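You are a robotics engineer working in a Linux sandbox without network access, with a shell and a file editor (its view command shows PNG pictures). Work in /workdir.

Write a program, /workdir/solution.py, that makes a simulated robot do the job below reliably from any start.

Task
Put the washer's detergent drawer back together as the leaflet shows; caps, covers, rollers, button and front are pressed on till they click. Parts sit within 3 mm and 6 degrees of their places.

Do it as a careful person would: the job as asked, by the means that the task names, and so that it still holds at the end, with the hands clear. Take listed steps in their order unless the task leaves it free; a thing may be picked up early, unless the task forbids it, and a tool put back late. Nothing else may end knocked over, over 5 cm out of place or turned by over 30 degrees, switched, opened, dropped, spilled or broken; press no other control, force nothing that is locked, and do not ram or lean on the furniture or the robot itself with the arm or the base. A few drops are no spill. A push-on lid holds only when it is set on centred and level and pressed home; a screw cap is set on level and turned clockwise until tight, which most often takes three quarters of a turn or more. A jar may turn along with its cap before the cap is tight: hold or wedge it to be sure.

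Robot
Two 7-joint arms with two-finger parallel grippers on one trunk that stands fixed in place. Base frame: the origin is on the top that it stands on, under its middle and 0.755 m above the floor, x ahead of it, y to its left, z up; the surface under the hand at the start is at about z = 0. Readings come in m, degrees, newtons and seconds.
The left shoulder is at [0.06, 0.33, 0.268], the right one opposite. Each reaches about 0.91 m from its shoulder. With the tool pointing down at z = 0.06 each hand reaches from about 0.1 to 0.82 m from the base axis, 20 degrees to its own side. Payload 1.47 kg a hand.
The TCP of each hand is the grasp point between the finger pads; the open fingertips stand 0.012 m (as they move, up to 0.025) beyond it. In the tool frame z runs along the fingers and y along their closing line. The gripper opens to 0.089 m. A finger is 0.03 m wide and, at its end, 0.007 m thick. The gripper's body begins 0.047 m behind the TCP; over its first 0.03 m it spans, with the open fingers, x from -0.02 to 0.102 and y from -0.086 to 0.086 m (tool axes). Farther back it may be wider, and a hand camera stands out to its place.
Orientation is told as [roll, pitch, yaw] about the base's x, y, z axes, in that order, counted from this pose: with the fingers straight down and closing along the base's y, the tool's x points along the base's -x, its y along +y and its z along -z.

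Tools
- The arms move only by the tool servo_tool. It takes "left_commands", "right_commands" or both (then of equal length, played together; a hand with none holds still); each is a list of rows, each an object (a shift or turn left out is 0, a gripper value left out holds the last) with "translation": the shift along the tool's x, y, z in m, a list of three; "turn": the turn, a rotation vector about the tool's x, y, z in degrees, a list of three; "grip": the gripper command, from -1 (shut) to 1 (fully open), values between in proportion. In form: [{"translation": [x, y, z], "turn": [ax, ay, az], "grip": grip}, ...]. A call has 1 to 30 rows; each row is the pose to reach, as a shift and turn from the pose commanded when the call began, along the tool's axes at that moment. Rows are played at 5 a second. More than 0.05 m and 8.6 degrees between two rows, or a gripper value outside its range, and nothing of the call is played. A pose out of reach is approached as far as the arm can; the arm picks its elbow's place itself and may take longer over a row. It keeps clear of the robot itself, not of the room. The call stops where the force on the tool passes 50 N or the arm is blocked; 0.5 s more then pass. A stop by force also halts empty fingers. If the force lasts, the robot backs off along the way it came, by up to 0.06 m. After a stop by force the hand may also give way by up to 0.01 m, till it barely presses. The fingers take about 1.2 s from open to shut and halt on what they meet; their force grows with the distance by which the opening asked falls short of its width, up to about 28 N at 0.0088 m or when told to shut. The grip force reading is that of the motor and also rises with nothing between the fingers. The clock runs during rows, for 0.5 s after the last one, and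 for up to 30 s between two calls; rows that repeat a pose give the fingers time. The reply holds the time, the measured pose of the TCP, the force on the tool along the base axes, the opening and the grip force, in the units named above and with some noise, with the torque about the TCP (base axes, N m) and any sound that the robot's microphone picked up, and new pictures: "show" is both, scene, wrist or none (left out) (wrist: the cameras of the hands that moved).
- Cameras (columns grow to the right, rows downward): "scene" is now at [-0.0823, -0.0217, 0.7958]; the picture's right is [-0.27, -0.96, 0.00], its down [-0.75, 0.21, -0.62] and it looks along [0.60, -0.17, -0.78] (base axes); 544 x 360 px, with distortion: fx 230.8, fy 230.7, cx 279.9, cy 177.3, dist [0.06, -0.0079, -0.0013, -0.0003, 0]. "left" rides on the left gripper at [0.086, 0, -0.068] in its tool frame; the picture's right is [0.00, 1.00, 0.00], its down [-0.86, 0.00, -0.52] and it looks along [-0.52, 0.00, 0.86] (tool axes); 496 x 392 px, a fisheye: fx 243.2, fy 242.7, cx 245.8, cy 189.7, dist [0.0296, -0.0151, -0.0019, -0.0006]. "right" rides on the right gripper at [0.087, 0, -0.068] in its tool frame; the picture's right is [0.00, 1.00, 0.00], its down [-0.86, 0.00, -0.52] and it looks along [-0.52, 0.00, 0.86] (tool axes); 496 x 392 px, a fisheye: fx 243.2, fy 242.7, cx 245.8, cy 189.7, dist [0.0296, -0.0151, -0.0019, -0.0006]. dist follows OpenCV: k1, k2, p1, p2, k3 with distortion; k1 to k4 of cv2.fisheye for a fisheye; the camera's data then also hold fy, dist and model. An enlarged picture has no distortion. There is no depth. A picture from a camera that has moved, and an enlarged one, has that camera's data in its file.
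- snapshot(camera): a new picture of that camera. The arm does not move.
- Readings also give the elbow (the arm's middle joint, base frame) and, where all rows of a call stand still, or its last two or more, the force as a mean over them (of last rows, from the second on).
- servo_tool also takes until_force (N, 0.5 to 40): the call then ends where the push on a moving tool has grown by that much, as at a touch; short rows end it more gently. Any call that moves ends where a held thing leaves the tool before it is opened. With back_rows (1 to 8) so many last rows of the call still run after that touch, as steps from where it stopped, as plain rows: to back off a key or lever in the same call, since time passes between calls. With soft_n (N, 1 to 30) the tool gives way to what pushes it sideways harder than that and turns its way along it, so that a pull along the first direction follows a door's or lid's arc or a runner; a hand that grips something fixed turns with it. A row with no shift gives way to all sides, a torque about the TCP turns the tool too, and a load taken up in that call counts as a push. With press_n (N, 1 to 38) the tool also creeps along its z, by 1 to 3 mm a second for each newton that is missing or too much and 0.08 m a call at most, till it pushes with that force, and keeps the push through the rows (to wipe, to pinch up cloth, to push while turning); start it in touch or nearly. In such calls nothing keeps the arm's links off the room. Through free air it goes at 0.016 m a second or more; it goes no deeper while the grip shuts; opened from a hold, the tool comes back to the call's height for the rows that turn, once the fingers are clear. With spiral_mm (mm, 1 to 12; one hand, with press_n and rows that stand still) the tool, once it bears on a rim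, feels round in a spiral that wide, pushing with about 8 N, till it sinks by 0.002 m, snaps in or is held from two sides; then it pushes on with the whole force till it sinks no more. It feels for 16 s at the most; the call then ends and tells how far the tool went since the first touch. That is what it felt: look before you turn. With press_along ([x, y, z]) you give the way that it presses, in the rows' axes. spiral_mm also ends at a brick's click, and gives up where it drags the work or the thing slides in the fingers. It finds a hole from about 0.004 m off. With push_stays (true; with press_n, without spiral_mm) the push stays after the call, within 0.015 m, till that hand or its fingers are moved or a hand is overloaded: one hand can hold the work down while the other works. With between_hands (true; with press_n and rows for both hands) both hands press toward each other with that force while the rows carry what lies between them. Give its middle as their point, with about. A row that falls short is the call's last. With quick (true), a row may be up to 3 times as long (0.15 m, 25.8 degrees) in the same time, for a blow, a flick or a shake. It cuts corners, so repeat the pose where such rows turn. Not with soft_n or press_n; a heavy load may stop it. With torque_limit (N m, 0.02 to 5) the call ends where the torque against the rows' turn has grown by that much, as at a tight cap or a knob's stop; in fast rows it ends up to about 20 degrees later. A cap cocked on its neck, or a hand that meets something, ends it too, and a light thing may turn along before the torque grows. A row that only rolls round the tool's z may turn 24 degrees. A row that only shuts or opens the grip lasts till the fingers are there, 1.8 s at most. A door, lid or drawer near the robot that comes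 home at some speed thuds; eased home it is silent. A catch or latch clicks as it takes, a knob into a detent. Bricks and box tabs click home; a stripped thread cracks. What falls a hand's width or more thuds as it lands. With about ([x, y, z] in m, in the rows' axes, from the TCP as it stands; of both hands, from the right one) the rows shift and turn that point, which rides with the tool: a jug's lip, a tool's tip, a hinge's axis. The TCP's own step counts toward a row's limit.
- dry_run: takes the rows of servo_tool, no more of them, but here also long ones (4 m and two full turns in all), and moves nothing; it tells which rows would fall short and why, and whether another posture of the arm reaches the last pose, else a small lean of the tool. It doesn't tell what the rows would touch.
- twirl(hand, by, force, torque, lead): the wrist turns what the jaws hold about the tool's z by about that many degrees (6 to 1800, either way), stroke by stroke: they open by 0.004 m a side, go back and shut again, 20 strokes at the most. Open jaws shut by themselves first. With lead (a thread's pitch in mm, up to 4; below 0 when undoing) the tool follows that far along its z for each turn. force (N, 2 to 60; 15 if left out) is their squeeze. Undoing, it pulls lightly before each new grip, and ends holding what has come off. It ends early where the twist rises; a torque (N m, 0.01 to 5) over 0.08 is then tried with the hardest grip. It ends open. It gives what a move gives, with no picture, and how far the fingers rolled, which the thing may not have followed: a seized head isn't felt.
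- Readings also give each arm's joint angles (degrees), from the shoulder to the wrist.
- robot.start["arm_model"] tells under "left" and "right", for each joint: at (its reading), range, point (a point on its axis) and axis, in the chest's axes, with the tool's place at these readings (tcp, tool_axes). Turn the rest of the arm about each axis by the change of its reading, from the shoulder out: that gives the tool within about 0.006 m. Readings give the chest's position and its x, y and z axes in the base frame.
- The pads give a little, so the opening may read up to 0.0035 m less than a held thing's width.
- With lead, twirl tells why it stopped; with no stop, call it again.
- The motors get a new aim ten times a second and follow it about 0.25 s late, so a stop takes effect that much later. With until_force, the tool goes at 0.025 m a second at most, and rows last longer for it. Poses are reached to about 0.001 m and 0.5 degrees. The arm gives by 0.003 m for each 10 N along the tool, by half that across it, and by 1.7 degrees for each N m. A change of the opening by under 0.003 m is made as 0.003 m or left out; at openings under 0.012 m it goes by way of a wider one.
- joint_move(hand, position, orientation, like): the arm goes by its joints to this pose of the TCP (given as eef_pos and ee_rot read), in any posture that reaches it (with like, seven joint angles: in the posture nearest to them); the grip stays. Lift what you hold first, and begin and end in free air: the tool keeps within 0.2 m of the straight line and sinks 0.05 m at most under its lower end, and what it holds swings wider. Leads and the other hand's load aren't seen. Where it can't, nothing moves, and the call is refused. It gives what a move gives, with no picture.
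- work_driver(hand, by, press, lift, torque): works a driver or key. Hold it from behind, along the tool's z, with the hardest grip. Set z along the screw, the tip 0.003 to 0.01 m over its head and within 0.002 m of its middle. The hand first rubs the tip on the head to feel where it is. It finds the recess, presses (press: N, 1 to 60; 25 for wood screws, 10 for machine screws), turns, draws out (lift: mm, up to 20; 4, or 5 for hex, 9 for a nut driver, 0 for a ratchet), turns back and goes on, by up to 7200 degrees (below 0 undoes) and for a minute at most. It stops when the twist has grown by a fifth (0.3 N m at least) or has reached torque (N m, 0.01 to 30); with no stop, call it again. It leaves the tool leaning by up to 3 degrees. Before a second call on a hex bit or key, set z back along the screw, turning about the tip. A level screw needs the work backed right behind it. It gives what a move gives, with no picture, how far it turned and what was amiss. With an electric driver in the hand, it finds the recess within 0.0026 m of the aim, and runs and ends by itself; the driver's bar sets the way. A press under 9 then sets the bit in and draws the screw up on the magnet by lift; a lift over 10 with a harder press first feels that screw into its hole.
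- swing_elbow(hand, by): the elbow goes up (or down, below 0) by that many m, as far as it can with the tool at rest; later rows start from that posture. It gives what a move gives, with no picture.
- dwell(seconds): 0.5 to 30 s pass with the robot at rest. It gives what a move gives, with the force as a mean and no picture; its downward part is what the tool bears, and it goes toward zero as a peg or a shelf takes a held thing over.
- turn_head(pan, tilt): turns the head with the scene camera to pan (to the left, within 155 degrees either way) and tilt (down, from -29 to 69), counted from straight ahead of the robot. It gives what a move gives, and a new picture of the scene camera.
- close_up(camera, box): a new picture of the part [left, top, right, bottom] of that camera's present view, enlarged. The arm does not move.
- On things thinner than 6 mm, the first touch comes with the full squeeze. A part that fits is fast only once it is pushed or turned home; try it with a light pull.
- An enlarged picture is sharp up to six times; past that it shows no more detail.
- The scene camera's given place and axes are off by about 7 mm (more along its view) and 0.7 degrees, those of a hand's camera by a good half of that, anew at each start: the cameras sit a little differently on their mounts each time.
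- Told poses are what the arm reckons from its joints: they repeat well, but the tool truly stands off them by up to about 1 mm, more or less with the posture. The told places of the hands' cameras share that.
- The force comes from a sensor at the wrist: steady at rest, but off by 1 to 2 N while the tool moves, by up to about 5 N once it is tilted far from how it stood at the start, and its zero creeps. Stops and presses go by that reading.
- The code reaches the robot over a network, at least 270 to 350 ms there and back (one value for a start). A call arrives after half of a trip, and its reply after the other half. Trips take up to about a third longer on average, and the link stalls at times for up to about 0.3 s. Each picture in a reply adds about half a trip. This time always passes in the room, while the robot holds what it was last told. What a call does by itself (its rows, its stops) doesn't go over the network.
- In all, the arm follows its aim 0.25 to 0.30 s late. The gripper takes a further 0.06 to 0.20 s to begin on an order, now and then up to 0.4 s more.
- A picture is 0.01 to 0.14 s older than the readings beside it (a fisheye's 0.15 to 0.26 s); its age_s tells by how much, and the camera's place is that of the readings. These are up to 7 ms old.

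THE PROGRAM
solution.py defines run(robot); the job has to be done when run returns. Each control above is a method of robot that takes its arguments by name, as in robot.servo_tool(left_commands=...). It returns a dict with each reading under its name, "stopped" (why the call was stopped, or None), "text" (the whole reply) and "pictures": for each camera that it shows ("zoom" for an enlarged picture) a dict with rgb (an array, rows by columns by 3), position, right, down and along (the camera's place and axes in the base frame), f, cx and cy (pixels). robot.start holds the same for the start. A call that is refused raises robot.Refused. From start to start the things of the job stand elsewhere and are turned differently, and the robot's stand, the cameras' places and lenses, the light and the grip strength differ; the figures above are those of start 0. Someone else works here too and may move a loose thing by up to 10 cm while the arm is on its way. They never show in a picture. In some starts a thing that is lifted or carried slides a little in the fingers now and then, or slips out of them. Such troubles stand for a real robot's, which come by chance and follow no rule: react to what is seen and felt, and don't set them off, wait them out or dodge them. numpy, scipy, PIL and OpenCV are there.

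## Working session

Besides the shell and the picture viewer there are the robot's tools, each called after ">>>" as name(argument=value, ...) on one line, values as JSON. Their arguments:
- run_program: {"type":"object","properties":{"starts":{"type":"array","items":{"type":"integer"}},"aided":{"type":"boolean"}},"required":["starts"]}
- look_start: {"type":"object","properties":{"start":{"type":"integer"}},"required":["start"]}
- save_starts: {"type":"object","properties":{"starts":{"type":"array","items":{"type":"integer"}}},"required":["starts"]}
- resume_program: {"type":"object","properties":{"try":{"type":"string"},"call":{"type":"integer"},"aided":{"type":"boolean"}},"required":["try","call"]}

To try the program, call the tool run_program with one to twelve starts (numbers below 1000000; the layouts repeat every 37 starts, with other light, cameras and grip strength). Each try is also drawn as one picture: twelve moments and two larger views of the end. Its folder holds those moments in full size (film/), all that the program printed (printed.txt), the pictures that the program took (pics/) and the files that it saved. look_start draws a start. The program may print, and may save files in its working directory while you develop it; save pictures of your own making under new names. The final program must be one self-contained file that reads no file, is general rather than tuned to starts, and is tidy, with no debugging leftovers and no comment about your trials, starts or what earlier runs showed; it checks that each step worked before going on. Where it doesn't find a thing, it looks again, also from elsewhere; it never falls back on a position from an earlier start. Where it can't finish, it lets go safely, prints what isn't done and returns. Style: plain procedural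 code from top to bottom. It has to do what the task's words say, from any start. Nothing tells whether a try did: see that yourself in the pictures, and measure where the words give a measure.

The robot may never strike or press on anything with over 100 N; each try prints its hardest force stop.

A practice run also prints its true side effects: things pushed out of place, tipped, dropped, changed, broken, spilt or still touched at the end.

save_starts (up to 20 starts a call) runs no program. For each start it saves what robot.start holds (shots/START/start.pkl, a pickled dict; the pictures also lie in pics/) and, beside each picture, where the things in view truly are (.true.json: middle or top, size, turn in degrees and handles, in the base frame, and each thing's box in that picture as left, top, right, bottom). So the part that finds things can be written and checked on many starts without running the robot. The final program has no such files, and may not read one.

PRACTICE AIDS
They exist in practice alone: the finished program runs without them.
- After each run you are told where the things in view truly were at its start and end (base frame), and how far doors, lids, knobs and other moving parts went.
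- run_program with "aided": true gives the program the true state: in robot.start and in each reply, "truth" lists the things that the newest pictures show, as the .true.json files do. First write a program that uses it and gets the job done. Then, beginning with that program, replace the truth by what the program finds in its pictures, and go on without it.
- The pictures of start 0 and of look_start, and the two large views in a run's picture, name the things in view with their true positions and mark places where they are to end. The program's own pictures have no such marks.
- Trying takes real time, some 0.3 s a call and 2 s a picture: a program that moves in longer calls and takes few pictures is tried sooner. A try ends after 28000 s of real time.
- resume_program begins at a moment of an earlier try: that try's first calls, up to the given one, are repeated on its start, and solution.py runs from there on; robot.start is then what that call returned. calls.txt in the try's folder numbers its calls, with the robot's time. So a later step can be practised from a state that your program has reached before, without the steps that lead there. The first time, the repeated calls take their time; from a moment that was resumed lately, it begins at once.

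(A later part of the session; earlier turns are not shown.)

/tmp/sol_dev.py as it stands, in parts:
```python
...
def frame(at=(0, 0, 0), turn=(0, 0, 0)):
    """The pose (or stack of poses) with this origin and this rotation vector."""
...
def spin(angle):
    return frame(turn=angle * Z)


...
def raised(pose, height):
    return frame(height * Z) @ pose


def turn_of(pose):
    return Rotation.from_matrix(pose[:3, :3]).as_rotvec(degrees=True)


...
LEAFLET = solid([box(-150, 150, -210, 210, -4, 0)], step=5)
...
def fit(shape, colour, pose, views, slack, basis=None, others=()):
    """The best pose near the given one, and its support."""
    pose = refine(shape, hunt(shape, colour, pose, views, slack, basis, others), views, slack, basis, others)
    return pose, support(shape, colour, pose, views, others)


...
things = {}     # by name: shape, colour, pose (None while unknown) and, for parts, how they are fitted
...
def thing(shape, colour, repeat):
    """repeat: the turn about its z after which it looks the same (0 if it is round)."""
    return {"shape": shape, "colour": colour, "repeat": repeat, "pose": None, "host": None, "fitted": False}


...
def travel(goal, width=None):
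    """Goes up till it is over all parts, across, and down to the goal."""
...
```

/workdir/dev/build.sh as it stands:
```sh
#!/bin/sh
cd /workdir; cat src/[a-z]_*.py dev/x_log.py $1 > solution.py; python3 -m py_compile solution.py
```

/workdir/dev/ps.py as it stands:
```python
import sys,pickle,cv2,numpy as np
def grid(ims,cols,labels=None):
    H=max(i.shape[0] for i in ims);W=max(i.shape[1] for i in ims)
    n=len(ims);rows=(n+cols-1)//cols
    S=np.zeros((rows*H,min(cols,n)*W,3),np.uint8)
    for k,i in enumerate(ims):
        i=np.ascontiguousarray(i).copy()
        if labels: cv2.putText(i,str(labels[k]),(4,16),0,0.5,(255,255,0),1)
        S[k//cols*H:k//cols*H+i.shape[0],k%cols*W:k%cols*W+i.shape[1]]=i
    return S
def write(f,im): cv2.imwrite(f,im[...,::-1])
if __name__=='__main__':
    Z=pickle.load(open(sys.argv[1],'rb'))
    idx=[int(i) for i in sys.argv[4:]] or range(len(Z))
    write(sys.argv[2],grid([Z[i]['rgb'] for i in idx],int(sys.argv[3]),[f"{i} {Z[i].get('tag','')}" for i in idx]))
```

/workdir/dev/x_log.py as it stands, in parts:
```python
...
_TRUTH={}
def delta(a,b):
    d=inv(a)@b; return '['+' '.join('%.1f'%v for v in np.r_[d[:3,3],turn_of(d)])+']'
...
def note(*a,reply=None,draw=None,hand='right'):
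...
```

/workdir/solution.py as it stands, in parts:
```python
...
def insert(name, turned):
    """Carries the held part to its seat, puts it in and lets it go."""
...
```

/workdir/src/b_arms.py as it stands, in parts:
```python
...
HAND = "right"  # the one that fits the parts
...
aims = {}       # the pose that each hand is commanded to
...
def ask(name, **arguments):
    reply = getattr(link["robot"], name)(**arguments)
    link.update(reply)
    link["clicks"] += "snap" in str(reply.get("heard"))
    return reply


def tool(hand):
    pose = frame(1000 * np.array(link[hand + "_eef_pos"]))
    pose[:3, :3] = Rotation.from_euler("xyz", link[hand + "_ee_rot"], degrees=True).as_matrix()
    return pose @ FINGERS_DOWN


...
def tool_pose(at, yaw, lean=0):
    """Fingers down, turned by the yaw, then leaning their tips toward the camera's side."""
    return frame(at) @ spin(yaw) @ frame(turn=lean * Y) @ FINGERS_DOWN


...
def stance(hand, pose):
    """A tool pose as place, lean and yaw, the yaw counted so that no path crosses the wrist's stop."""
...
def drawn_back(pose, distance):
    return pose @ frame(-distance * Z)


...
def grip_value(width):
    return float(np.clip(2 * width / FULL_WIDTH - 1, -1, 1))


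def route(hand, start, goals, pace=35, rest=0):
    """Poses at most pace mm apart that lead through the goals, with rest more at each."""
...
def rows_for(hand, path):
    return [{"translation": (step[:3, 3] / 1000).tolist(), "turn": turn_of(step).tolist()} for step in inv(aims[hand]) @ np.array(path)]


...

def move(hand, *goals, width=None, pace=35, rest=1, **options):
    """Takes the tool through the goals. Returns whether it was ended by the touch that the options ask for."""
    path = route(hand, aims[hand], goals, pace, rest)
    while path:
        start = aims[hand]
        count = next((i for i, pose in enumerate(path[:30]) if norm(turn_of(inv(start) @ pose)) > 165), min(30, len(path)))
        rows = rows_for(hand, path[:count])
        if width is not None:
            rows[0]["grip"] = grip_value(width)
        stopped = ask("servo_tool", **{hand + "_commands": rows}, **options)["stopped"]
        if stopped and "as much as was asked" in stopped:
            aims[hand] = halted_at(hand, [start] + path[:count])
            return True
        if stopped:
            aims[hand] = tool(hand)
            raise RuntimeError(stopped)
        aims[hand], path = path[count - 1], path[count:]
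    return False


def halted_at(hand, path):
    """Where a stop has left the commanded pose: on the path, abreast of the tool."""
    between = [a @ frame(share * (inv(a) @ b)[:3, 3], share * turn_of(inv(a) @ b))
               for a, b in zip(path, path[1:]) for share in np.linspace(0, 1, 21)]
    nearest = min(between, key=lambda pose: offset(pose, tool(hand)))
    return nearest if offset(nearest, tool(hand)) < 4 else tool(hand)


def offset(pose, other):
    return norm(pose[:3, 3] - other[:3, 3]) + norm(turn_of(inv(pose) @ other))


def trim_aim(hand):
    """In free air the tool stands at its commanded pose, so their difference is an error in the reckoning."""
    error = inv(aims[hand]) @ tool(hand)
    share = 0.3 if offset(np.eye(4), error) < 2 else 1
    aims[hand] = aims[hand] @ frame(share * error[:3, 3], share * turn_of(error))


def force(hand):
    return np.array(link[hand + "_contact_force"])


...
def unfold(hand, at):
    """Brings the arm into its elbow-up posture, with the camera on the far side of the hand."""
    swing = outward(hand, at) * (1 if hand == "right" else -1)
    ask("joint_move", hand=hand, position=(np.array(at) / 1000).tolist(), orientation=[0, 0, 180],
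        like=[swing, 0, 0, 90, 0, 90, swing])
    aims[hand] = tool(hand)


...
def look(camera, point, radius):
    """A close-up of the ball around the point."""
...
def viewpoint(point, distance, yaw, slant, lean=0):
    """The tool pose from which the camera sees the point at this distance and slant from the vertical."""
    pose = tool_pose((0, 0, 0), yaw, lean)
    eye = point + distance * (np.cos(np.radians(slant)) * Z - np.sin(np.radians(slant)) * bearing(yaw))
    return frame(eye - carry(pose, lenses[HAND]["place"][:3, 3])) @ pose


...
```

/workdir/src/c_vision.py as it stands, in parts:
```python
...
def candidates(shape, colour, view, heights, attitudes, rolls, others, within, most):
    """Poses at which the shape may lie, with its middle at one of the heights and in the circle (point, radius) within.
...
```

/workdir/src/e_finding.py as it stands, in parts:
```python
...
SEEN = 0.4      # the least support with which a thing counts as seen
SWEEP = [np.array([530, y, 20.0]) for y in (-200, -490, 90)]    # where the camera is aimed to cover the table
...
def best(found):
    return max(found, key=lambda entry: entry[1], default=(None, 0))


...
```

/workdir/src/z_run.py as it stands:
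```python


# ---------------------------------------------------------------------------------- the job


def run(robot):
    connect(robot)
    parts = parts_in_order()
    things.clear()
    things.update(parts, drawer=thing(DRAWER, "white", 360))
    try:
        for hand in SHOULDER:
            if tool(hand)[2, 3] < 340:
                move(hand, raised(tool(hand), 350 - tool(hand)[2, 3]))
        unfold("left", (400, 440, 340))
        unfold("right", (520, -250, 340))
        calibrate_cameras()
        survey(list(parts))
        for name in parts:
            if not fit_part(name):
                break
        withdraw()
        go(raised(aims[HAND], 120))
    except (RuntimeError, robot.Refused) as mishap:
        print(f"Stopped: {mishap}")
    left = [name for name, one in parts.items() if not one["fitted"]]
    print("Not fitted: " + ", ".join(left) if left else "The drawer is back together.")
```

View /workdir/dev/a.png

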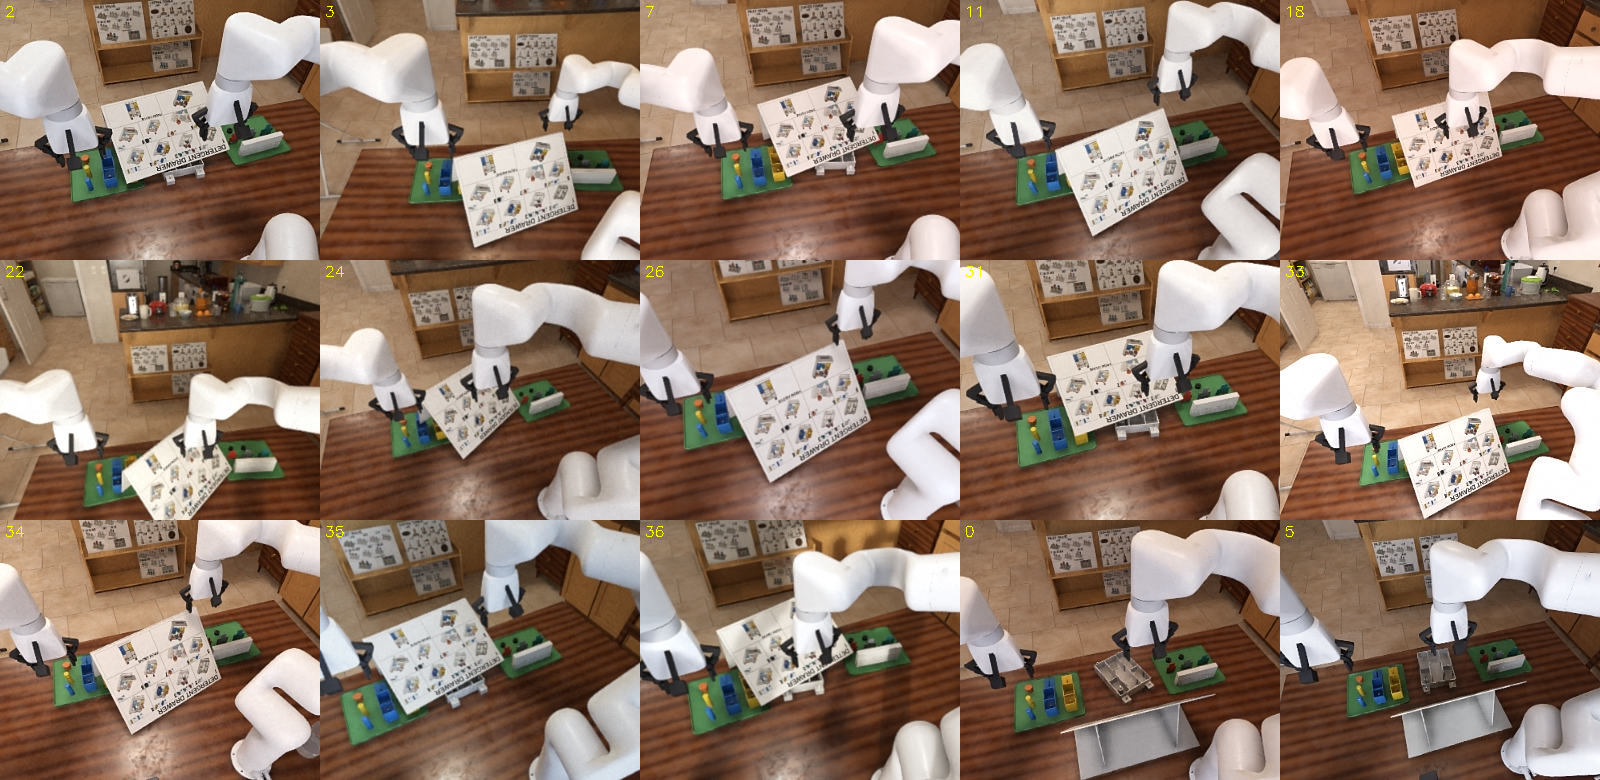

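>>> look_start(start=3)

```text
time_s: 0.0
left_eef_pos: [0.3743, 0.1148, 0.3525]
left_ee_rot: [0.0, 0.0, 0.0]
left_contact_force: [0.0, 0.0, 0.0]
left_moment: [0.0, 0.0, 0.0]
left_width: 0.0888
left_gripper_force: 0.3
left_joint angles: [40.2, -18.8, -4.8, 115.5, -1.5, 83.2, -144.1]
left_elbow: [0.0288, 0.3622, 0.562]
right_eef_pos: [0.6653, -0.3296, 0.179]
right_ee_rot: [0.1, 0.0, 0.1]
right_contact_force: [0.0, 0.0, 0.0]
right_moment: [0.0, 0.0, 0.0]
right_width: 0.0888
right_gripper_force: 0.0
right_joint angles: [-43.3, 46.2, 63.8, 84.1, -41.9, 75.8, -156.4]
right_elbow: [0.2581, -0.4519, 0.454]
chest position: [0.0002, -0.0, 0.2681]
chest axes: [[1.0, 0.0, 0.0], [0.0, 1.0, 0.0], [0.0, 0.0, 1.0]]
head pan, tilt: [-3.8, 47.4]
pictures: runs/019_start3/pics/000_scene.png, runs/019_start3/pics/000_right.png, runs/019_start3/pics/000_left.png
```

```bash
cd /workdir/dev; ls ../runs/006_start3/pics ../runs/007_start3/pics ../runs/006_start2/pics| grep -v json | tr '\n' ' '; cat ../runs/007_start3/solution.py | tail -30; cat ../runs/007_start3/printed.txt | tail -12 | cut -c1-200
```

```text
../runs/006_start2/pics: 000_left.png 000_right.png 000_scene.png 005_zoom.png 010_zoom.png 022_zoom.png 023_scene.png 024_zoom.png  ../runs/006_start3/pics: 000_left.png 000_right.png 000_scene.png 005_zoom.png 010_zoom.png 018_zoom.png 023_zoom.png 028_zoom.png 029_scene.png 030_zoom.png  ../runs/007_start3/pics: 000_left.png 000_right.png 000_scene.png 016_scene.png import sys; sys.path.insert(0,'/workdir/dev')
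from lib0 import *
def run(robot):
    init(robot)
    h='right'
    move(h,[0.665,-0.33,0.3],grip=-1)
    move(h,[0.64,-0.10,0.3],rot([0,0,90]))
    move(h,[0.64,-0.10,0.14])
    for x in np.arange(0.60,0.40,-0.025):
        r=move(h,[x,-0.10+(x-0.64)*0.33,0.14],step=0.01); print(r['right_eef_pos'],r['right_contact_force'],r['stopped'])
    p,_=pose(h)
    move(h,p+[0.03,0,0]); move(h,p+[0.03,0,0.2],show='scene')
    print(truth('detergent drawer leaflet'))
[0.6005, -0.1132, 0.1399] [1.1, 0.1, 0.9] None
[0.5748, -0.1222, 0.1401] [0.8, 0.4, 0.1] None
[0.5496, -0.129, 0.1394] [0.1, 0.2, -0.2] None
[0.5258, -0.1384, 0.1402] [0.3, -0.1, 0.6] None
[0.4993, -0.146, 0.1404] [1.0, -0.3, 1.2] None
[0.4752, -0.1543, 0.1398] [0.7, 0.2, 1.1] None
[0.4499, -0.1633, 0.1399] [1.4, 0.0, 2.1] None
[0.4251, -0.1711, 0.1395] [1.2, 1.2, 1.6] None
[{'name': 'detergent drawer leaflet', 'centre': [0.229, -0.194, 0.086], 'size': [0.42, 0.193, 0.265], 'yaw': 97.0, 'tilt': 104, 'foot_top_z': [-0.039, 0.212]}]
```

```bash
cd /workdir/dev; python3 - <<'E'
from ps import *
import cv2
L=['006_start3/pics/005_zoom','006_start3/pics/010_zoom','006_start3/pics/018_zoom','006_start3/pics/023_zoom','006_start2/pics/005_zoom','006_start2/pics/010_zoom','006_start2/pics/022_zoom','007_start3/pics/016_scene']
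ims=[cv2.imread(f'../runs/{l}.png')[...,::-1] for l in L]
ims=[cv2.resize(i,(420,int(420*i.shape[0]/i.shape[1])),interpolation=cv2.INTER_AREA) for i in ims]
write('a.png',grid(ims,4,[l[4:10]+l[-9:] for l in L]))
E
```

```text
(no output)
```

View /workdir/dev/a.png

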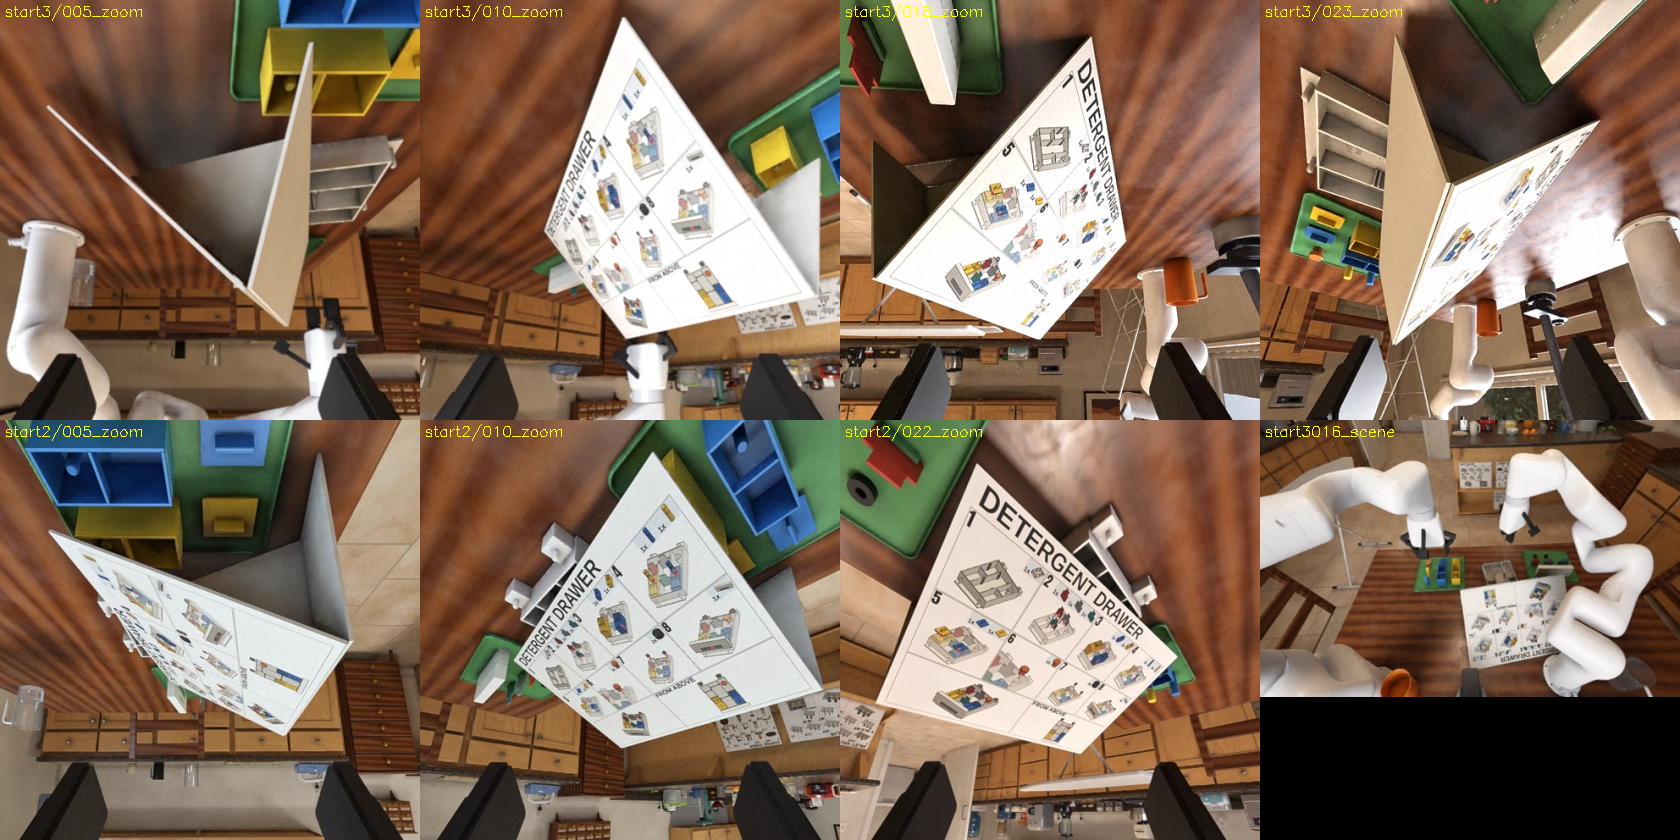

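```bash
cd /workdir; cp runs/007_start3/solution.py solution.py; grep -n "^def \|^import\|^from" dev/lib0.py | head -3; python3 - <<'E'
s=open('/workdir/solution.py').read()
s=s.replace("import sys; sys.path.insert(0,'/workdir/dev')\nfrom lib0 import *",open('/workdir/dev/lib0.py').read())
open('/workdir/solution.py','w').write(s)
E
```

```text
1:import numpy as np, cv2, pickle, time
2:from scipy.spatial.transform import Rotation as Rot
5:def rot(rpy): return Rot.from_euler('xyz',rpy,degrees=True).as_matrix()@R0
```

>>> run_program(starts=[3], aided=true)

```text
start 3: the program ran to its end; ended at 24 s after 13 calls; force stops 0; side effects: none; picture: runs/020_start3/film.png
truly, at the start (base frame, m): detergent drawer middle [0.57, -0.137, 0.024], turned 101.0 degrees; liquid gate middle [0.574, -0.536, 0.035], turned 86.0 degrees; powder baffle middle [0.579, -0.456, 0.035], turned 86.0 degrees; prewash divider middle [0.585, -0.381, 0.035], turned 86.0 degrees; bleach cup middle [0.525, 0.06, 0.031], turned 90.0 degrees; softener cup middle [0.525, 0.133, 0.031], turned 90.0 degrees; yellow siphon cap middle [0.543, 0.207, 0.036], turned 90.0 degrees; yellow cup cover middle [0.628, 0.064, 0.018], turned 90.0 degrees; guide roller middle [0.644, -0.468, 0.012], turned 86.0 degrees; blue siphon cap middle [0.487, 0.207, 0.036], turned 90.0 degrees; blue cup cover middle [0.628, 0.137, 0.018], turned 90.0 degrees; guide roller middle [0.648, -0.404, 0.012], turned 86.0 degrees; release button middle [0.62, 0.215, 0.019], turned 90.0 degrees; drawer front panel middle [0.511, -0.457, 0.04], turned 86.0 degrees; green drying tray middle [0.579, -0.461, 0.009], turned 86.0 degrees; detergent drawer leaflet middle [0.423, -0.146, 0.104], turned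 109.0 degrees
truly, at the end (base frame, m): detergent drawer middle [0.484, -0.175, 0.024], turned 97.0 degrees; liquid gate middle [0.574, -0.536, 0.035], turned 86.0 degrees; powder baffle middle [0.579, -0.456, 0.035], turned 86.0 degrees; prewash divider middle [0.585, -0.381, 0.035], turned 86.0 degrees; bleach cup middle [0.525, 0.06, 0.031], turned 90.0 degrees; softener cup middle [0.525, 0.133, 0.031], turned 90.0 degrees; yellow siphon cap middle [0.543, 0.207, 0.036], turned 90.0 degrees; yellow cup cover middle [0.628, 0.064, 0.018], turned 90.0 degrees; guide roller middle [0.644, -0.468, 0.012], turned 86.0 degrees; blue siphon cap middle [0.487, 0.207, 0.036], turned 90.0 degrees; blue cup cover middle [0.628, 0.137, 0.018], turned 90.0 degrees; guide roller middle [0.648, -0.404, 0.012], turned 86.0 degrees; release button middle [0.62, 0.215, 0.019], turned 90.0 degrees; drawer front panel middle [0.511, -0.457, 0.04], turned 86.0 degrees; detergent drawer leaflet middle [0.229, -0.193, 0.086], turned 97.0 degrees; green drying tray middle [0.56, 0.145, 0.006], turned 90.0 degrees
[0.6005, -0.1132, 0.1399] [1.1, 0.1, 0.9] None
[0.5748, -0.1222, 0.1401] [0.8, 0.4, 0.1] None
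[0.5498, -0.1296, 0.1394] [-0.1, 0.1, 0.0] None
[0.5251, -0.138, 0.14] [0.4, 0.3, 0.9] None
[0.4998, -0.1461, 0.1402] [1.2, 0.6, 1.6] None
[0.4746, -0.1546, 0.1396] [1.0, 0.5, 1.6] None
[0.451, -0.1626, 0.1405] [1.1, -0.3, 1.3] None
[0.4246, -0.1709, 0.1397] [1.8, 0.5, 2.0] None
[{'name': 'detergent drawer leaflet', 'centre': [0.229, -0.193, 0.086], 'size': [0.42, 0.193, 0.265], 'yaw': 97.0, 'tilt': 104, 'foot_top_z': [-0.039, 0.212]}]
```

```bash
cd /workdir; python3 - <<'E'
p='src/b_arms.py'; s=open(p).read()
a=s.index('def move('); b=s.index('def halted_at(')
s=s[:a]+'''def play(paths, width=None, **options):
    """Takes each hand along its list of poses. Returns whether that was ended by the touch that the options ask for."""
    while any(paths.values()):
        count = min(next((i for i, pose in enumerate(path[:30]) if norm(turn_of(inv(aims[hand]) @ pose)) > 165), min(30, len(path)))
                    for hand, path in paths.items())
        commands = {hand + "_commands": rows_for(hand, path[:count]) for hand, path in paths.items()}
        for rows in commands.values() if width is not None else []:
            rows[0]["grip"] = grip_value(width)
        stopped = ask("servo_tool", **commands, **options)["stopped"]
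        touched = "as much as was asked" in str(stopped)
        for hand, path in paths.items():
            aims[hand] = halted_at(hand, [aims[hand]] + path[:count]) if touched else tool(hand) if stopped else path[count - 1]
        if touched:
            return True
        if stopped:
            raise RuntimeError(stopped)
        paths = {hand: path[count:] for hand, path in paths.items()}
    return False


def move(hand, *goals, pace=35, rest=1, **options):
    return play({hand: route(hand, aims[hand], goals, pace, rest)}, **options)


'''+s[b:]
open(p,'w').write(s)
E
cat > src/h_leaflet.py <<'E'


# ---------------------------------------------------------------------------------- the leaflet

# The leaflet is a board on a foot. Its x runs down the page to the foot, its z out of the page.
LEAFLET_PLACE = frame((285, -150, 133), 60 * Y)     # upright, between the robot and the work
SIDES = {"left": 1, "right": -1}


def search_leaflet(view, slopes, heights):
    """The pose at which the view shows the leaflet's board at about one of these slopes, or None."""
    attitudes = [spin(yaw) @ frame(turn=slope * Y) for slope in slopes for yaw in range(-48, 49, 6)]
    found = []
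    for pose in candidates(LEAFLET, "white", view, heights, lambda sight: attitudes, [0], (), (SWEEP[0], 450), 5):
        for slack in [20, 20, 20, 5, 5, 5], [6, 6, 6, 2, 2, 2]:
            pose, seen = fit(LEAFLET, "white", pose, [view], slack)
        found.append((pose, seen))
    pose, seen = best(found)
    things["leaflet"]["pose"] = pose if seen > SEEN else None
    note("leaflet", [round(entry[1], 2) for entry in found], pose is not None and (pose[:3, 3].round(), turn_of(pose).round()), draw=(view, ["leaflet"]))
    return things["leaflet"]["pose"]


def beside_leaflet(hand, board, gap):
    """The tool pose at which the sides of both open fingers stand this far from the board's edge."""
    return board @ tool_pose((45, SIDES[hand] * (225 + gap), -6), 90)


def move_beside(start, end, count, **options):
    """Moves both hands from one (board's pose, gap) to another in so many rows."""
    change = inv(start[0]) @ end[0]
    shares = np.minimum(1, np.arange(1, count + 3) / count)
    way = [(start[0] @ frame(share * change[:3, 3], share * turn_of(change)), start[1] + share * (end[1] - start[1])) for share in shares]
    return play({hand: [beside_leaflet(hand, *step) for step in way] for hand in SIDES}, **options)


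def stand_leaflet_up(board):
    """Takes the fallen leaflet between both hands, lifts it off the work and stands it upright nearer to the robot."""
    gap = 35
    for hand in SIDES:
        grip = beside_leaflet(hand, board, gap)
        move(hand, raised(grip, max(100, 330 - grip[2, 3])), drawn_back(grip, 60), width=70)
        trim_aim(hand)
        note(hand, "beside", stance(hand, grip).round(), delta(drawn_back(grip, 60), tool(hand)))
    if move_beside((board @ frame(60 * Z), gap), (board, gap), 12, until_force=6):
        raise RuntimeError("a hand has met something beside the leaflet")
    idle = {hand: force(hand) for hand in SIDES}
    move_beside((board, gap), (board, -12), 20, until_force=5)
    gap = norm(aims["left"][:3, 3] - aims["right"][:3, 3]) / 2 - 225
    note("touched", gap)
    if abs(gap) > 9:
        raise RuntimeError("the leaflet isn't between the hands")
    over = frame((400, LEAFLET_PLACE[1, 3], 285))
    level = frame(turn=-np.degrees(np.arcsin(board[2, 0])) * Y)
    for goal in board, raised(board, 25), raised(board, 115), over @ level, over @ frame(turn=60 * Y), raised(LEAFLET_PLACE, 110), raised(LEAFLET_PLACE, 30):
        start, change = board, inv(board) @ goal
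        count = 5 if goal is board else int(np.ceil(max(norm(change[:3, 3]) / 45, norm(turn_of(change)) / 18)))
        for share in np.arange(1, count + 1) / count:
            squeeze = np.mean([side * (force(hand) - idle[hand]) @ board[:3, 1] for hand, side in SIDES.items()])
            step = start @ frame(share * change[:3, 3], share * turn_of(change)), gap - 0.15 * np.clip(10 - squeeze, -12, 8)
            note("carry", round(squeeze, 1), round(gap, 1), board[:3, 3].round(), force("left"), force("right"),
                 [round(offset(aims[hand], tool(hand)), 1) for hand in SIDES])
            move_beside((board, gap), step, 4)
            board, gap = step
    touched = move_beside((board, gap), (raised(board, -60), gap), 20, until_force=4)
    board = raised(board, np.mean([aims[hand][2, 3] - beside_leaflet(hand, board, gap)[2, 3] for hand in SIDES]))
    note("stood", touched, board[:3, 3].round(), force("left"), force("right"))
    move_beside((board, gap), (board, 12), 10)
    move_beside((board, 12), (board, 35), 2)
    move_beside((board, 35), (raised(board @ frame(70 * Z), 150), 35), 6)


def park(hand):
    """Takes the hand up and aside, out of the head's view of the work."""
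    spot = np.array([430, SIDES[hand] * 500, 340])
    move(hand, raised(aims[hand], max(0, spot[2] - aims[hand][2, 3])), tool_pose(spot, 180), pace=42)
    trim_aim(hand)


def clear_leaflet():
    """Stands the leaflet up if it has fallen over the work, and notes where it stands."""
    things["leaflet"] = thing(LEAFLET, "white", 180)
    for _ in range(4):
        board = search_leaflet(look("scene", SWEEP[0] + 80 * Z, 380), (-25, -35, -45), (105, 135))
        if board is None:
            break
        try:
            stand_leaflet_up(board)
        except RuntimeError as mishap:
            print(f"leaflet: {mishap}")
            play({hand: [frame(share * side * Y) @ aims[hand] for share in range(5, 35, 5)] for hand, side in SIDES.items()})
        for hand in SIDES:
            park(hand)
    travel(viewpoint(LEAFLET_PLACE[:3, 3] - 50 * Y, 420, 180, 50, -19))
    search_leaflet(look(HAND, LEAFLET_PLACE[:3, 3] - 50 * Y, 300), (60,), (133,))
E
python3 - <<'E'
p='/workdir/src/z_run.py'; s=open(p).read()
s=s.replace('''        unfold("left", (400, 440, 340))
        unfold("right", (520, -250, 340))
''','''        for hand, side in SIDES.items():
            unfold(hand, (430, side * 500, 340))
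        clear_leaflet()
''')
open(p,'w').write(s)
E
cat > dev/x_stop.py <<'E'
def calibrate_cameras():
    look("scene", SWEEP[0], 450); print([ (t['centre'],t['yaw'],t['tilt']) for t in _TRUTH.values() if 'leaf' in t['name']])
    raise RuntimeError('end of test')
E
dev/build.sh dev/x_stop.py
```

```text
(no output)
```

>>> run_program(starts=[3,7,22], aided=true)

```text
start 3: the program ran to its end; ended at 196 s after 60 calls; force stops 1, the hardest at 60 N; side effects: none; picture: runs/021_start3/film.png
truly, at the start (base frame, m): detergent drawer middle [0.57, -0.137, 0.024], turned 101.0 degrees; liquid gate middle [0.574, -0.536, 0.035], turned 86.0 degrees; powder baffle middle [0.579, -0.456, 0.035], turned 86.0 degrees; prewash divider middle [0.585, -0.381, 0.035], turned 86.0 degrees; bleach cup middle [0.525, 0.06, 0.031], turned 90.0 degrees; softener cup middle [0.525, 0.133, 0.031], turned 90.0 degrees; yellow siphon cap middle [0.543, 0.207, 0.036], turned 90.0 degrees; yellow cup cover middle [0.628, 0.064, 0.018], turned 90.0 degrees; guide roller middle [0.644, -0.468, 0.012], turned 86.0 degrees; blue siphon cap middle [0.487, 0.207, 0.036], turned 90.0 degrees; blue cup cover middle [0.628, 0.137, 0.018], turned 90.0 degrees; guide roller middle [0.648, -0.404, 0.012], turned 86.0 degrees; release button middle [0.62, 0.215, 0.019], turned 90.0 degrees; drawer front panel middle [0.511, -0.457, 0.04], turned 86.0 degrees; green drying tray middle [0.579, -0.461, 0.009], turned 86.0 degrees; detergent drawer leaflet middle [0.423, -0.146, 0.104], turned 109.0 degrees
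truly, at the end (base frame, m): detergent drawer middle [0.57, -0.137, 0.024], turned 100.0 degrees; liquid gate middle [0.574, -0.536, 0.035], turned 86.0 degrees; powder baffle middle [0.579, -0.456, 0.035], turned 86.0 degrees; prewash divider middle [0.585, -0.381, 0.035], turned 86.0 degrees; bleach cup middle [0.525, 0.06, 0.031], turned 90.0 degrees; softener cup middle [0.525, 0.133, 0.031], turned 90.0 degrees; yellow siphon cap middle [0.543, 0.207, 0.036], turned 90.0 degrees; yellow cup cover middle [0.628, 0.064, 0.018], turned 90.0 degrees; guide roller middle [0.644, -0.468, 0.012], turned 86.0 degrees; blue siphon cap middle [0.487, 0.207, 0.036], turned 90.0 degrees; blue cup cover middle [0.628, 0.137, 0.018], turned 90.0 degrees; guide roller middle [0.648, -0.404, 0.012], turned 86.0 degrees; release button middle [0.62, 0.215, 0.019], turned 90.0 degrees; drawer front panel middle [0.511, -0.457, 0.04], turned 86.0 degrees; detergent drawer leaflet middle [0.216, -0.158, 0.133], turned 102.0 degrees
leaflet: stopped in row 6 (right hand): the arm was blocked (forearm on something outside); the commanded pose is now the measured one
leaflet: the leaflet isn't between the hands
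leaflet: stopped in row 25 (left hand): the force on the tool passed its limit at 60 N (the readings are from after the stop); the commanded pose is now the measured one
[([0.216, -0.158, 0.133], 102.0, 0)]
Stopped: end of test
Not fitted: red divider, grey divider, teal divider, blue cup, yellow cup, blue cap, yellow cap, blue cover, yellow cover, button, left roller, right roller, front

start 7: the program ran to its end; ended at 121 s after 46 calls; force stops 0; side effects: soap drawer leaflet is still touched; picture: runs/021_start7/film.png
truly, at the start (base frame, m): detergent drawer middle [0.586, -0.28, 0.024], turned 79.0 degrees; liquid gate middle [0.58, -0.636, 0.035], turned 93.0 degrees; powder baffle middle [0.576, -0.556, 0.035], turned 93.0 degrees; prewash divider middle [0.575, -0.485, 0.037], turned 92.0 degrees; bleach cup middle [0.53, -0.039, 0.031], turned 90.0 degrees; softener cup middle [0.525, 0.033, 0.031], turned 90.0 degrees; yellow siphon cap middle [0.543, 0.107, 0.036], turned 90.0 degrees; yellow cup cover middle [0.628, -0.036, 0.018], turned 90.0 degrees; guide roller middle [0.641, -0.56, 0.012], turned 93.0 degrees; blue siphon cap middle [0.487, 0.107, 0.036], turned 90.0 degrees; blue cup cover middle [0.628, 0.037, 0.018], turned 90.0 degrees; release button middle [0.62, 0.115, 0.019], turned 90.0 degrees; drawer front panel middle [0.508, -0.564, 0.04], turned 93.0 degrees; green drying tray middle [0.56, 0.045, 0.006], turned 90.0 degrees; detergent drawer leaflet middle [0.643, -0.239, 0.097], turned 104.0 degrees
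truly, at the end (base frame, m): detergent drawer middle [0.586, -0.28, 0.024], turned 79.0 degrees; liquid gate middle [0.58, -0.636, 0.035], turned 93.0 degrees; powder baffle middle [0.576, -0.556, 0.035], turned 93.0 degrees; prewash divider middle [0.574, -0.482, 0.035], turned 93.0 degrees; bleach cup middle [0.53, -0.038, 0.031], turned 89.0 degrees; softener cup middle [0.525, 0.033, 0.031], turned 90.0 degrees; yellow siphon cap middle [0.543, 0.107, 0.036], turned 90.0 degrees; yellow cup cover middle [0.628, -0.036, 0.018], turned 90.0 degrees; guide roller middle [0.641, -0.56, 0.012], turned 93.0 degrees; blue siphon cap middle [0.487, 0.107, 0.036], turned 90.0 degrees; blue cup cover middle [0.628, 0.037, 0.018], turned 90.0 degrees; guide roller middle [0.638, -0.496, 0.012], turned 93.0 degrees; release button middle [0.62, 0.115, 0.019], turned 90.0 degrees; drawer front panel middle [0.508, -0.564, 0.04], turned 93.0 degrees; green drying tray middle [0.576, -0.561, 0.009], turned 93.0 degrees
Stopped: row 1 steps farther than a row can; nothing moved
Not fitted: red divider, grey divider, teal divider, blue cup, yellow cup, blue cap, yellow cap, blue cover, yellow cover, button, left roller, right roller, front

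start 22: the program ran to its end; ended at 205 s after 63 calls; force stops 1, the hardest at 74 N; side effects: none; picture: runs/021_start22/film.png
truly, at the start (base frame, m): detergent drawer middle [0.582, -0.191, 0.024], turned 82.0 degrees; liquid gate middle [0.549, -0.579, 0.035], turned 84.0 degrees; powder baffle middle [0.557, -0.5, 0.035], turned 84.0 degrees; prewash divider middle [0.565, -0.425, 0.035], turned 84.0 degrees; bleach cup middle [0.557, 0.053, 0.031], turned 91.0 degrees; softener cup middle [0.527, 0.109, 0.031], turned 94.0 degrees; yellow siphon cap middle [0.54, 0.184, 0.036], turned 94.0 degrees; yellow cup cover middle [0.636, 0.047, 0.018], turned 92.0 degrees; guide roller middle [0.621, -0.513, 0.012], turned 84.0 degrees; blue siphon cap middle [0.484, 0.18, 0.036], turned 94.0 degrees; blue cup cover middle [0.629, 0.12, 0.018], turned 94.0 degrees; guide roller middle [0.627, -0.449, 0.012], turned 84.0 degrees; release button middle [0.616, 0.197, 0.019], turned 94.0 degrees; drawer front panel middle [0.49, -0.498, 0.04], turned 84.0 degrees; detergent drawer leaflet middle [0.463, -0.165, 0.097], turned 127.0 degrees; green drying tray middle [0.561, 0.123, 0.006], turned 94.0 degrees
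truly, at the end (base frame, m): detergent drawer middle [0.582, -0.191, 0.024], turned 82.0 degrees; liquid gate middle [0.549, -0.579, 0.035], turned 84.0 degrees; powder baffle middle [0.557, -0.5, 0.035], turned 84.0 degrees; prewash divider middle [0.565, -0.425, 0.035], turned 84.0 degrees; bleach cup middle [0.558, 0.054, 0.031], turned 91.0 degrees; softener cup middle [0.527, 0.109, 0.031], turned 94.0 degrees; yellow siphon cap middle [0.54, 0.184, 0.036], turned 94.0 degrees; yellow cup cover middle [0.636, 0.048, 0.018], turned 91.0 degrees; guide roller middle [0.621, -0.513, 0.012], turned 84.0 degrees; blue siphon cap middle [0.484, 0.18, 0.036], turned 94.0 degrees; blue cup cover middle [0.629, 0.12, 0.018], turned 94.0 degrees; guide roller middle [0.627, -0.449, 0.012], turned 84.0 degrees; release button middle [0.616, 0.197, 0.019], turned 94.0 degrees; drawer front panel middle [0.49, -0.498, 0.04], turned 84.0 degrees; detergent drawer leaflet middle [0.24, -0.15, 0.133], turned 95.0 degrees
leaflet: the leaflet isn't between the hands
leaflet: stopped in row 24 (left hand): the force on the tool passed its limit at 74 N (the readings are from after the stop); the commanded pose is now the measured one
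leaflet: the leaflet isn't between the hands
[([0.24, -0.15, 0.133], 95.0, 0)]
Stopped: end of test
Not fitted: red divider, grey divider, teal divider, blue cup, yellow cup, blue cap, yellow cap, blue cover, yellow cover, button, left roller, right roller, front
```

```bash
cd /workdir; wc -l src/*.py; cat dev/build.sh; cat dev/x_stop.py; cat src/h_leaflet.py src/z_run.py
```

```text
  210 src/a_shapes.py
  210 src/b_arms.py
  271 src/c_vision.py
  191 src/d_things.py
  253 src/e_finding.py
  171 src/f_plans.py
  238 src/g_handling.py
   95 src/h_leaflet.py
   28 src/z_run.py
 1667 total
#!/bin/sh
cd /workdir; cat src/[a-z]_*.py dev/x_log.py $1 > solution.py; python3 -m py_compile solution.py
def calibrate_cameras():
    look("scene", SWEEP[0], 450); print([ (t['centre'],t['yaw'],t['tilt']) for t in _TRUTH.values() if 'leaf' in t['name']])
    raise RuntimeError('end of test')


# ---------------------------------------------------------------------------------- the leaflet

# The leaflet is a board on a foot. Its x runs down the page to the foot, its z out of the page.
LEAFLET_PLACE = frame((285, -150, 133), 60 * Y)     # upright, between the robot and the work
SIDES = {"left": 1, "right": -1}


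def search_leaflet(view, slopes, heights):
    """The pose at which the view shows the leaflet's board at about one of these slopes, or None."""
    attitudes = [spin(yaw) @ frame(turn=slope * Y) for slope in slopes for yaw in range(-48, 49, 6)]
    found = []
    for pose in candidates(LEAFLET, "white", view, heights, lambda sight: attitudes, [0], (), (SWEEP[0], 450), 5):
        for slack in [20, 20, 20, 5, 5, 5], [6, 6, 6, 2, 2, 2]:
            pose, seen = fit(LEAFLET, "white", pose, [view], slack)
        found.append((pose, seen))
    pose, seen = best(found)
    things["leaflet"]["pose"] = pose if seen > SEEN else None
    note("leaflet", [round(entry[1], 2) for entry in found], pose is not None and (pose[:3, 3].round(), turn_of(pose).round()), draw=(view, ["leaflet"]))
    return things["leaflet"]["pose"]


def beside_leaflet(hand, board, gap):
    """The tool pose at which the sides of both open fingers stand this far from the board's edge."""
    return board @ tool_pose((45, SIDES[hand] * (225 + gap), -6), 90)


def move_beside(start, end, count, **options):
    """Moves both hands from one (board's pose, gap) to another in so many rows."""
    change = inv(start[0]) @ end[0]
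    shares = np.minimum(1, np.arange(1, count + 3) / count)
    way = [(start[0] @ frame(share * change[:3, 3], share * turn_of(change)), start[1] + share * (end[1] - start[1])) for share in shares]
    return play({hand: [beside_leaflet(hand, *step) for step in way] for hand in SIDES}, **options)


def stand_leaflet_up(board):
    """Takes the fallen leaflet between both hands, lifts it off the work and stands it upright nearer to the robot."""
    gap = 35
    for hand in SIDES:
        grip = beside_leaflet(hand, board, gap)
        move(hand, raised(grip, max(100, 330 - grip[2, 3])), drawn_back(grip, 60), width=70)
        trim_aim(hand)
        note(hand, "beside", stance(hand, grip).round(), delta(drawn_back(grip, 60), tool(hand)))
    if move_beside((board @ frame(60 * Z), gap), (board, gap), 12, until_force=6):
        raise RuntimeError("a hand has met something beside the leaflet")
    idle = {hand: force(hand) for hand in SIDES}
    move_beside((board, gap), (board, -12), 20, until_force=5)
    gap = norm(aims["left"][:3, 3] - aims["right"][:3, 3]) / 2 - 225
    note("touched", gap)
    if abs(gap) > 9:
        raise RuntimeError("the leaflet isn't between the hands")
    over = frame((400, LEAFLET_PLACE[1, 3], 285))
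    level = frame(turn=-np.degrees(np.arcsin(board[2, 0])) * Y)
    for goal in board, raised(board, 25), raised(board, 115), over @ level, over @ frame(turn=60 * Y), raised(LEAFLET_PLACE, 110), raised(LEAFLET_PLACE, 30):
        start, change = board, inv(board) @ goal
        count = 5 if goal is board else int(np.ceil(max(norm(change[:3, 3]) / 45, norm(turn_of(change)) / 18)))
        for share in np.arange(1, count + 1) / count:
            squeeze = np.mean([side * (force(hand) - idle[hand]) @ board[:3, 1] for hand, side in SIDES.items()])
            step = start @ frame(share * change[:3, 3], share * turn_of(change)), gap - 0.15 * np.clip(10 - squeeze, -12, 8)
            note("carry", round(squeeze, 1), round(gap, 1), board[:3, 3].round(), force("left"), force("right"),
                 [round(offset(aims[hand], tool(hand)), 1) for hand in SIDES])
            move_beside((board, gap), step, 4)
            board, gap = step
    touched = move_beside((board, gap), (raised(board, -60), gap), 20, until_force=4)
    board = raised(board, np.mean([aims[hand][2, 3] - beside_leaflet(hand, board, gap)[2, 3] for hand in SIDES]))
    note("stood", touched, board[:3, 3].round(), force("left"), force("right"))
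    move_beside((board, gap), (board, 12), 10)
    move_beside((board, 12), (board, 35), 2)
    move_beside((board, 35), (raised(board @ frame(70 * Z), 150), 35), 6)


def park(hand):
    """Takes the hand up and aside, out of the head's view of the work."""
    spot = np.array([430, SIDES[hand] * 500, 340])
    move(hand, raised(aims[hand], max(0, spot[2] - aims[hand][2, 3])), tool_pose(spot, 180), pace=42)
    trim_aim(hand)


def clear_leaflet():
    """Stands the leaflet up if it has fallen over the work, and notes where it stands."""
    things["leaflet"] = thing(LEAFLET, "white", 180)
    for _ in range(4):
        board = search_leaflet(look("scene", SWEEP[0] + 80 * Z, 380), (-25, -35, -45), (105, 135))
        if board is None:
            break
        try:
            stand_leaflet_up(board)
        except RuntimeError as mishap:
            print(f"leaflet: {mishap}")
            play({hand: [frame(share * side * Y) @ aims[hand] for share in range(5, 35, 5)] for hand, side in SIDES.items()})
        for hand in SIDES:
            park(hand)
    travel(viewpoint(LEAFLET_PLACE[:3, 3] - 50 * Y, 420, 180, 50, -19))
    search_leaflet(look(HAND, LEAFLET_PLACE[:3, 3] - 50 * Y, 300), (60,), (133,))


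# ---------------------------------------------------------------------------------- the job


def run(robot):
    connect(robot)
    parts = parts_in_order()
    things.clear()
    things.update(parts, drawer=thing(DRAWER, "white", 360))
    try:
        for hand in SHOULDER:
            if tool(hand)[2, 3] < 340:
                move(hand, raised(tool(hand), 350 - tool(hand)[2, 3]))
        for hand, side in SIDES.items():
            unfold(hand, (430, side * 500, 340))
        clear_leaflet()
        calibrate_cameras()
        survey(list(parts))
        for name in parts:
            if not fit_part(name):
                break
        withdraw()
        go(raised(aims[HAND], 120))
    except (RuntimeError, robot.Refused) as mishap:
        print(f"Stopped: {mishap}")
    left = [name for name, one in parts.items() if not one["fitted"]]
    print("Not fitted: " + ", ".join(left) if left else "The drawer is back together.")
```

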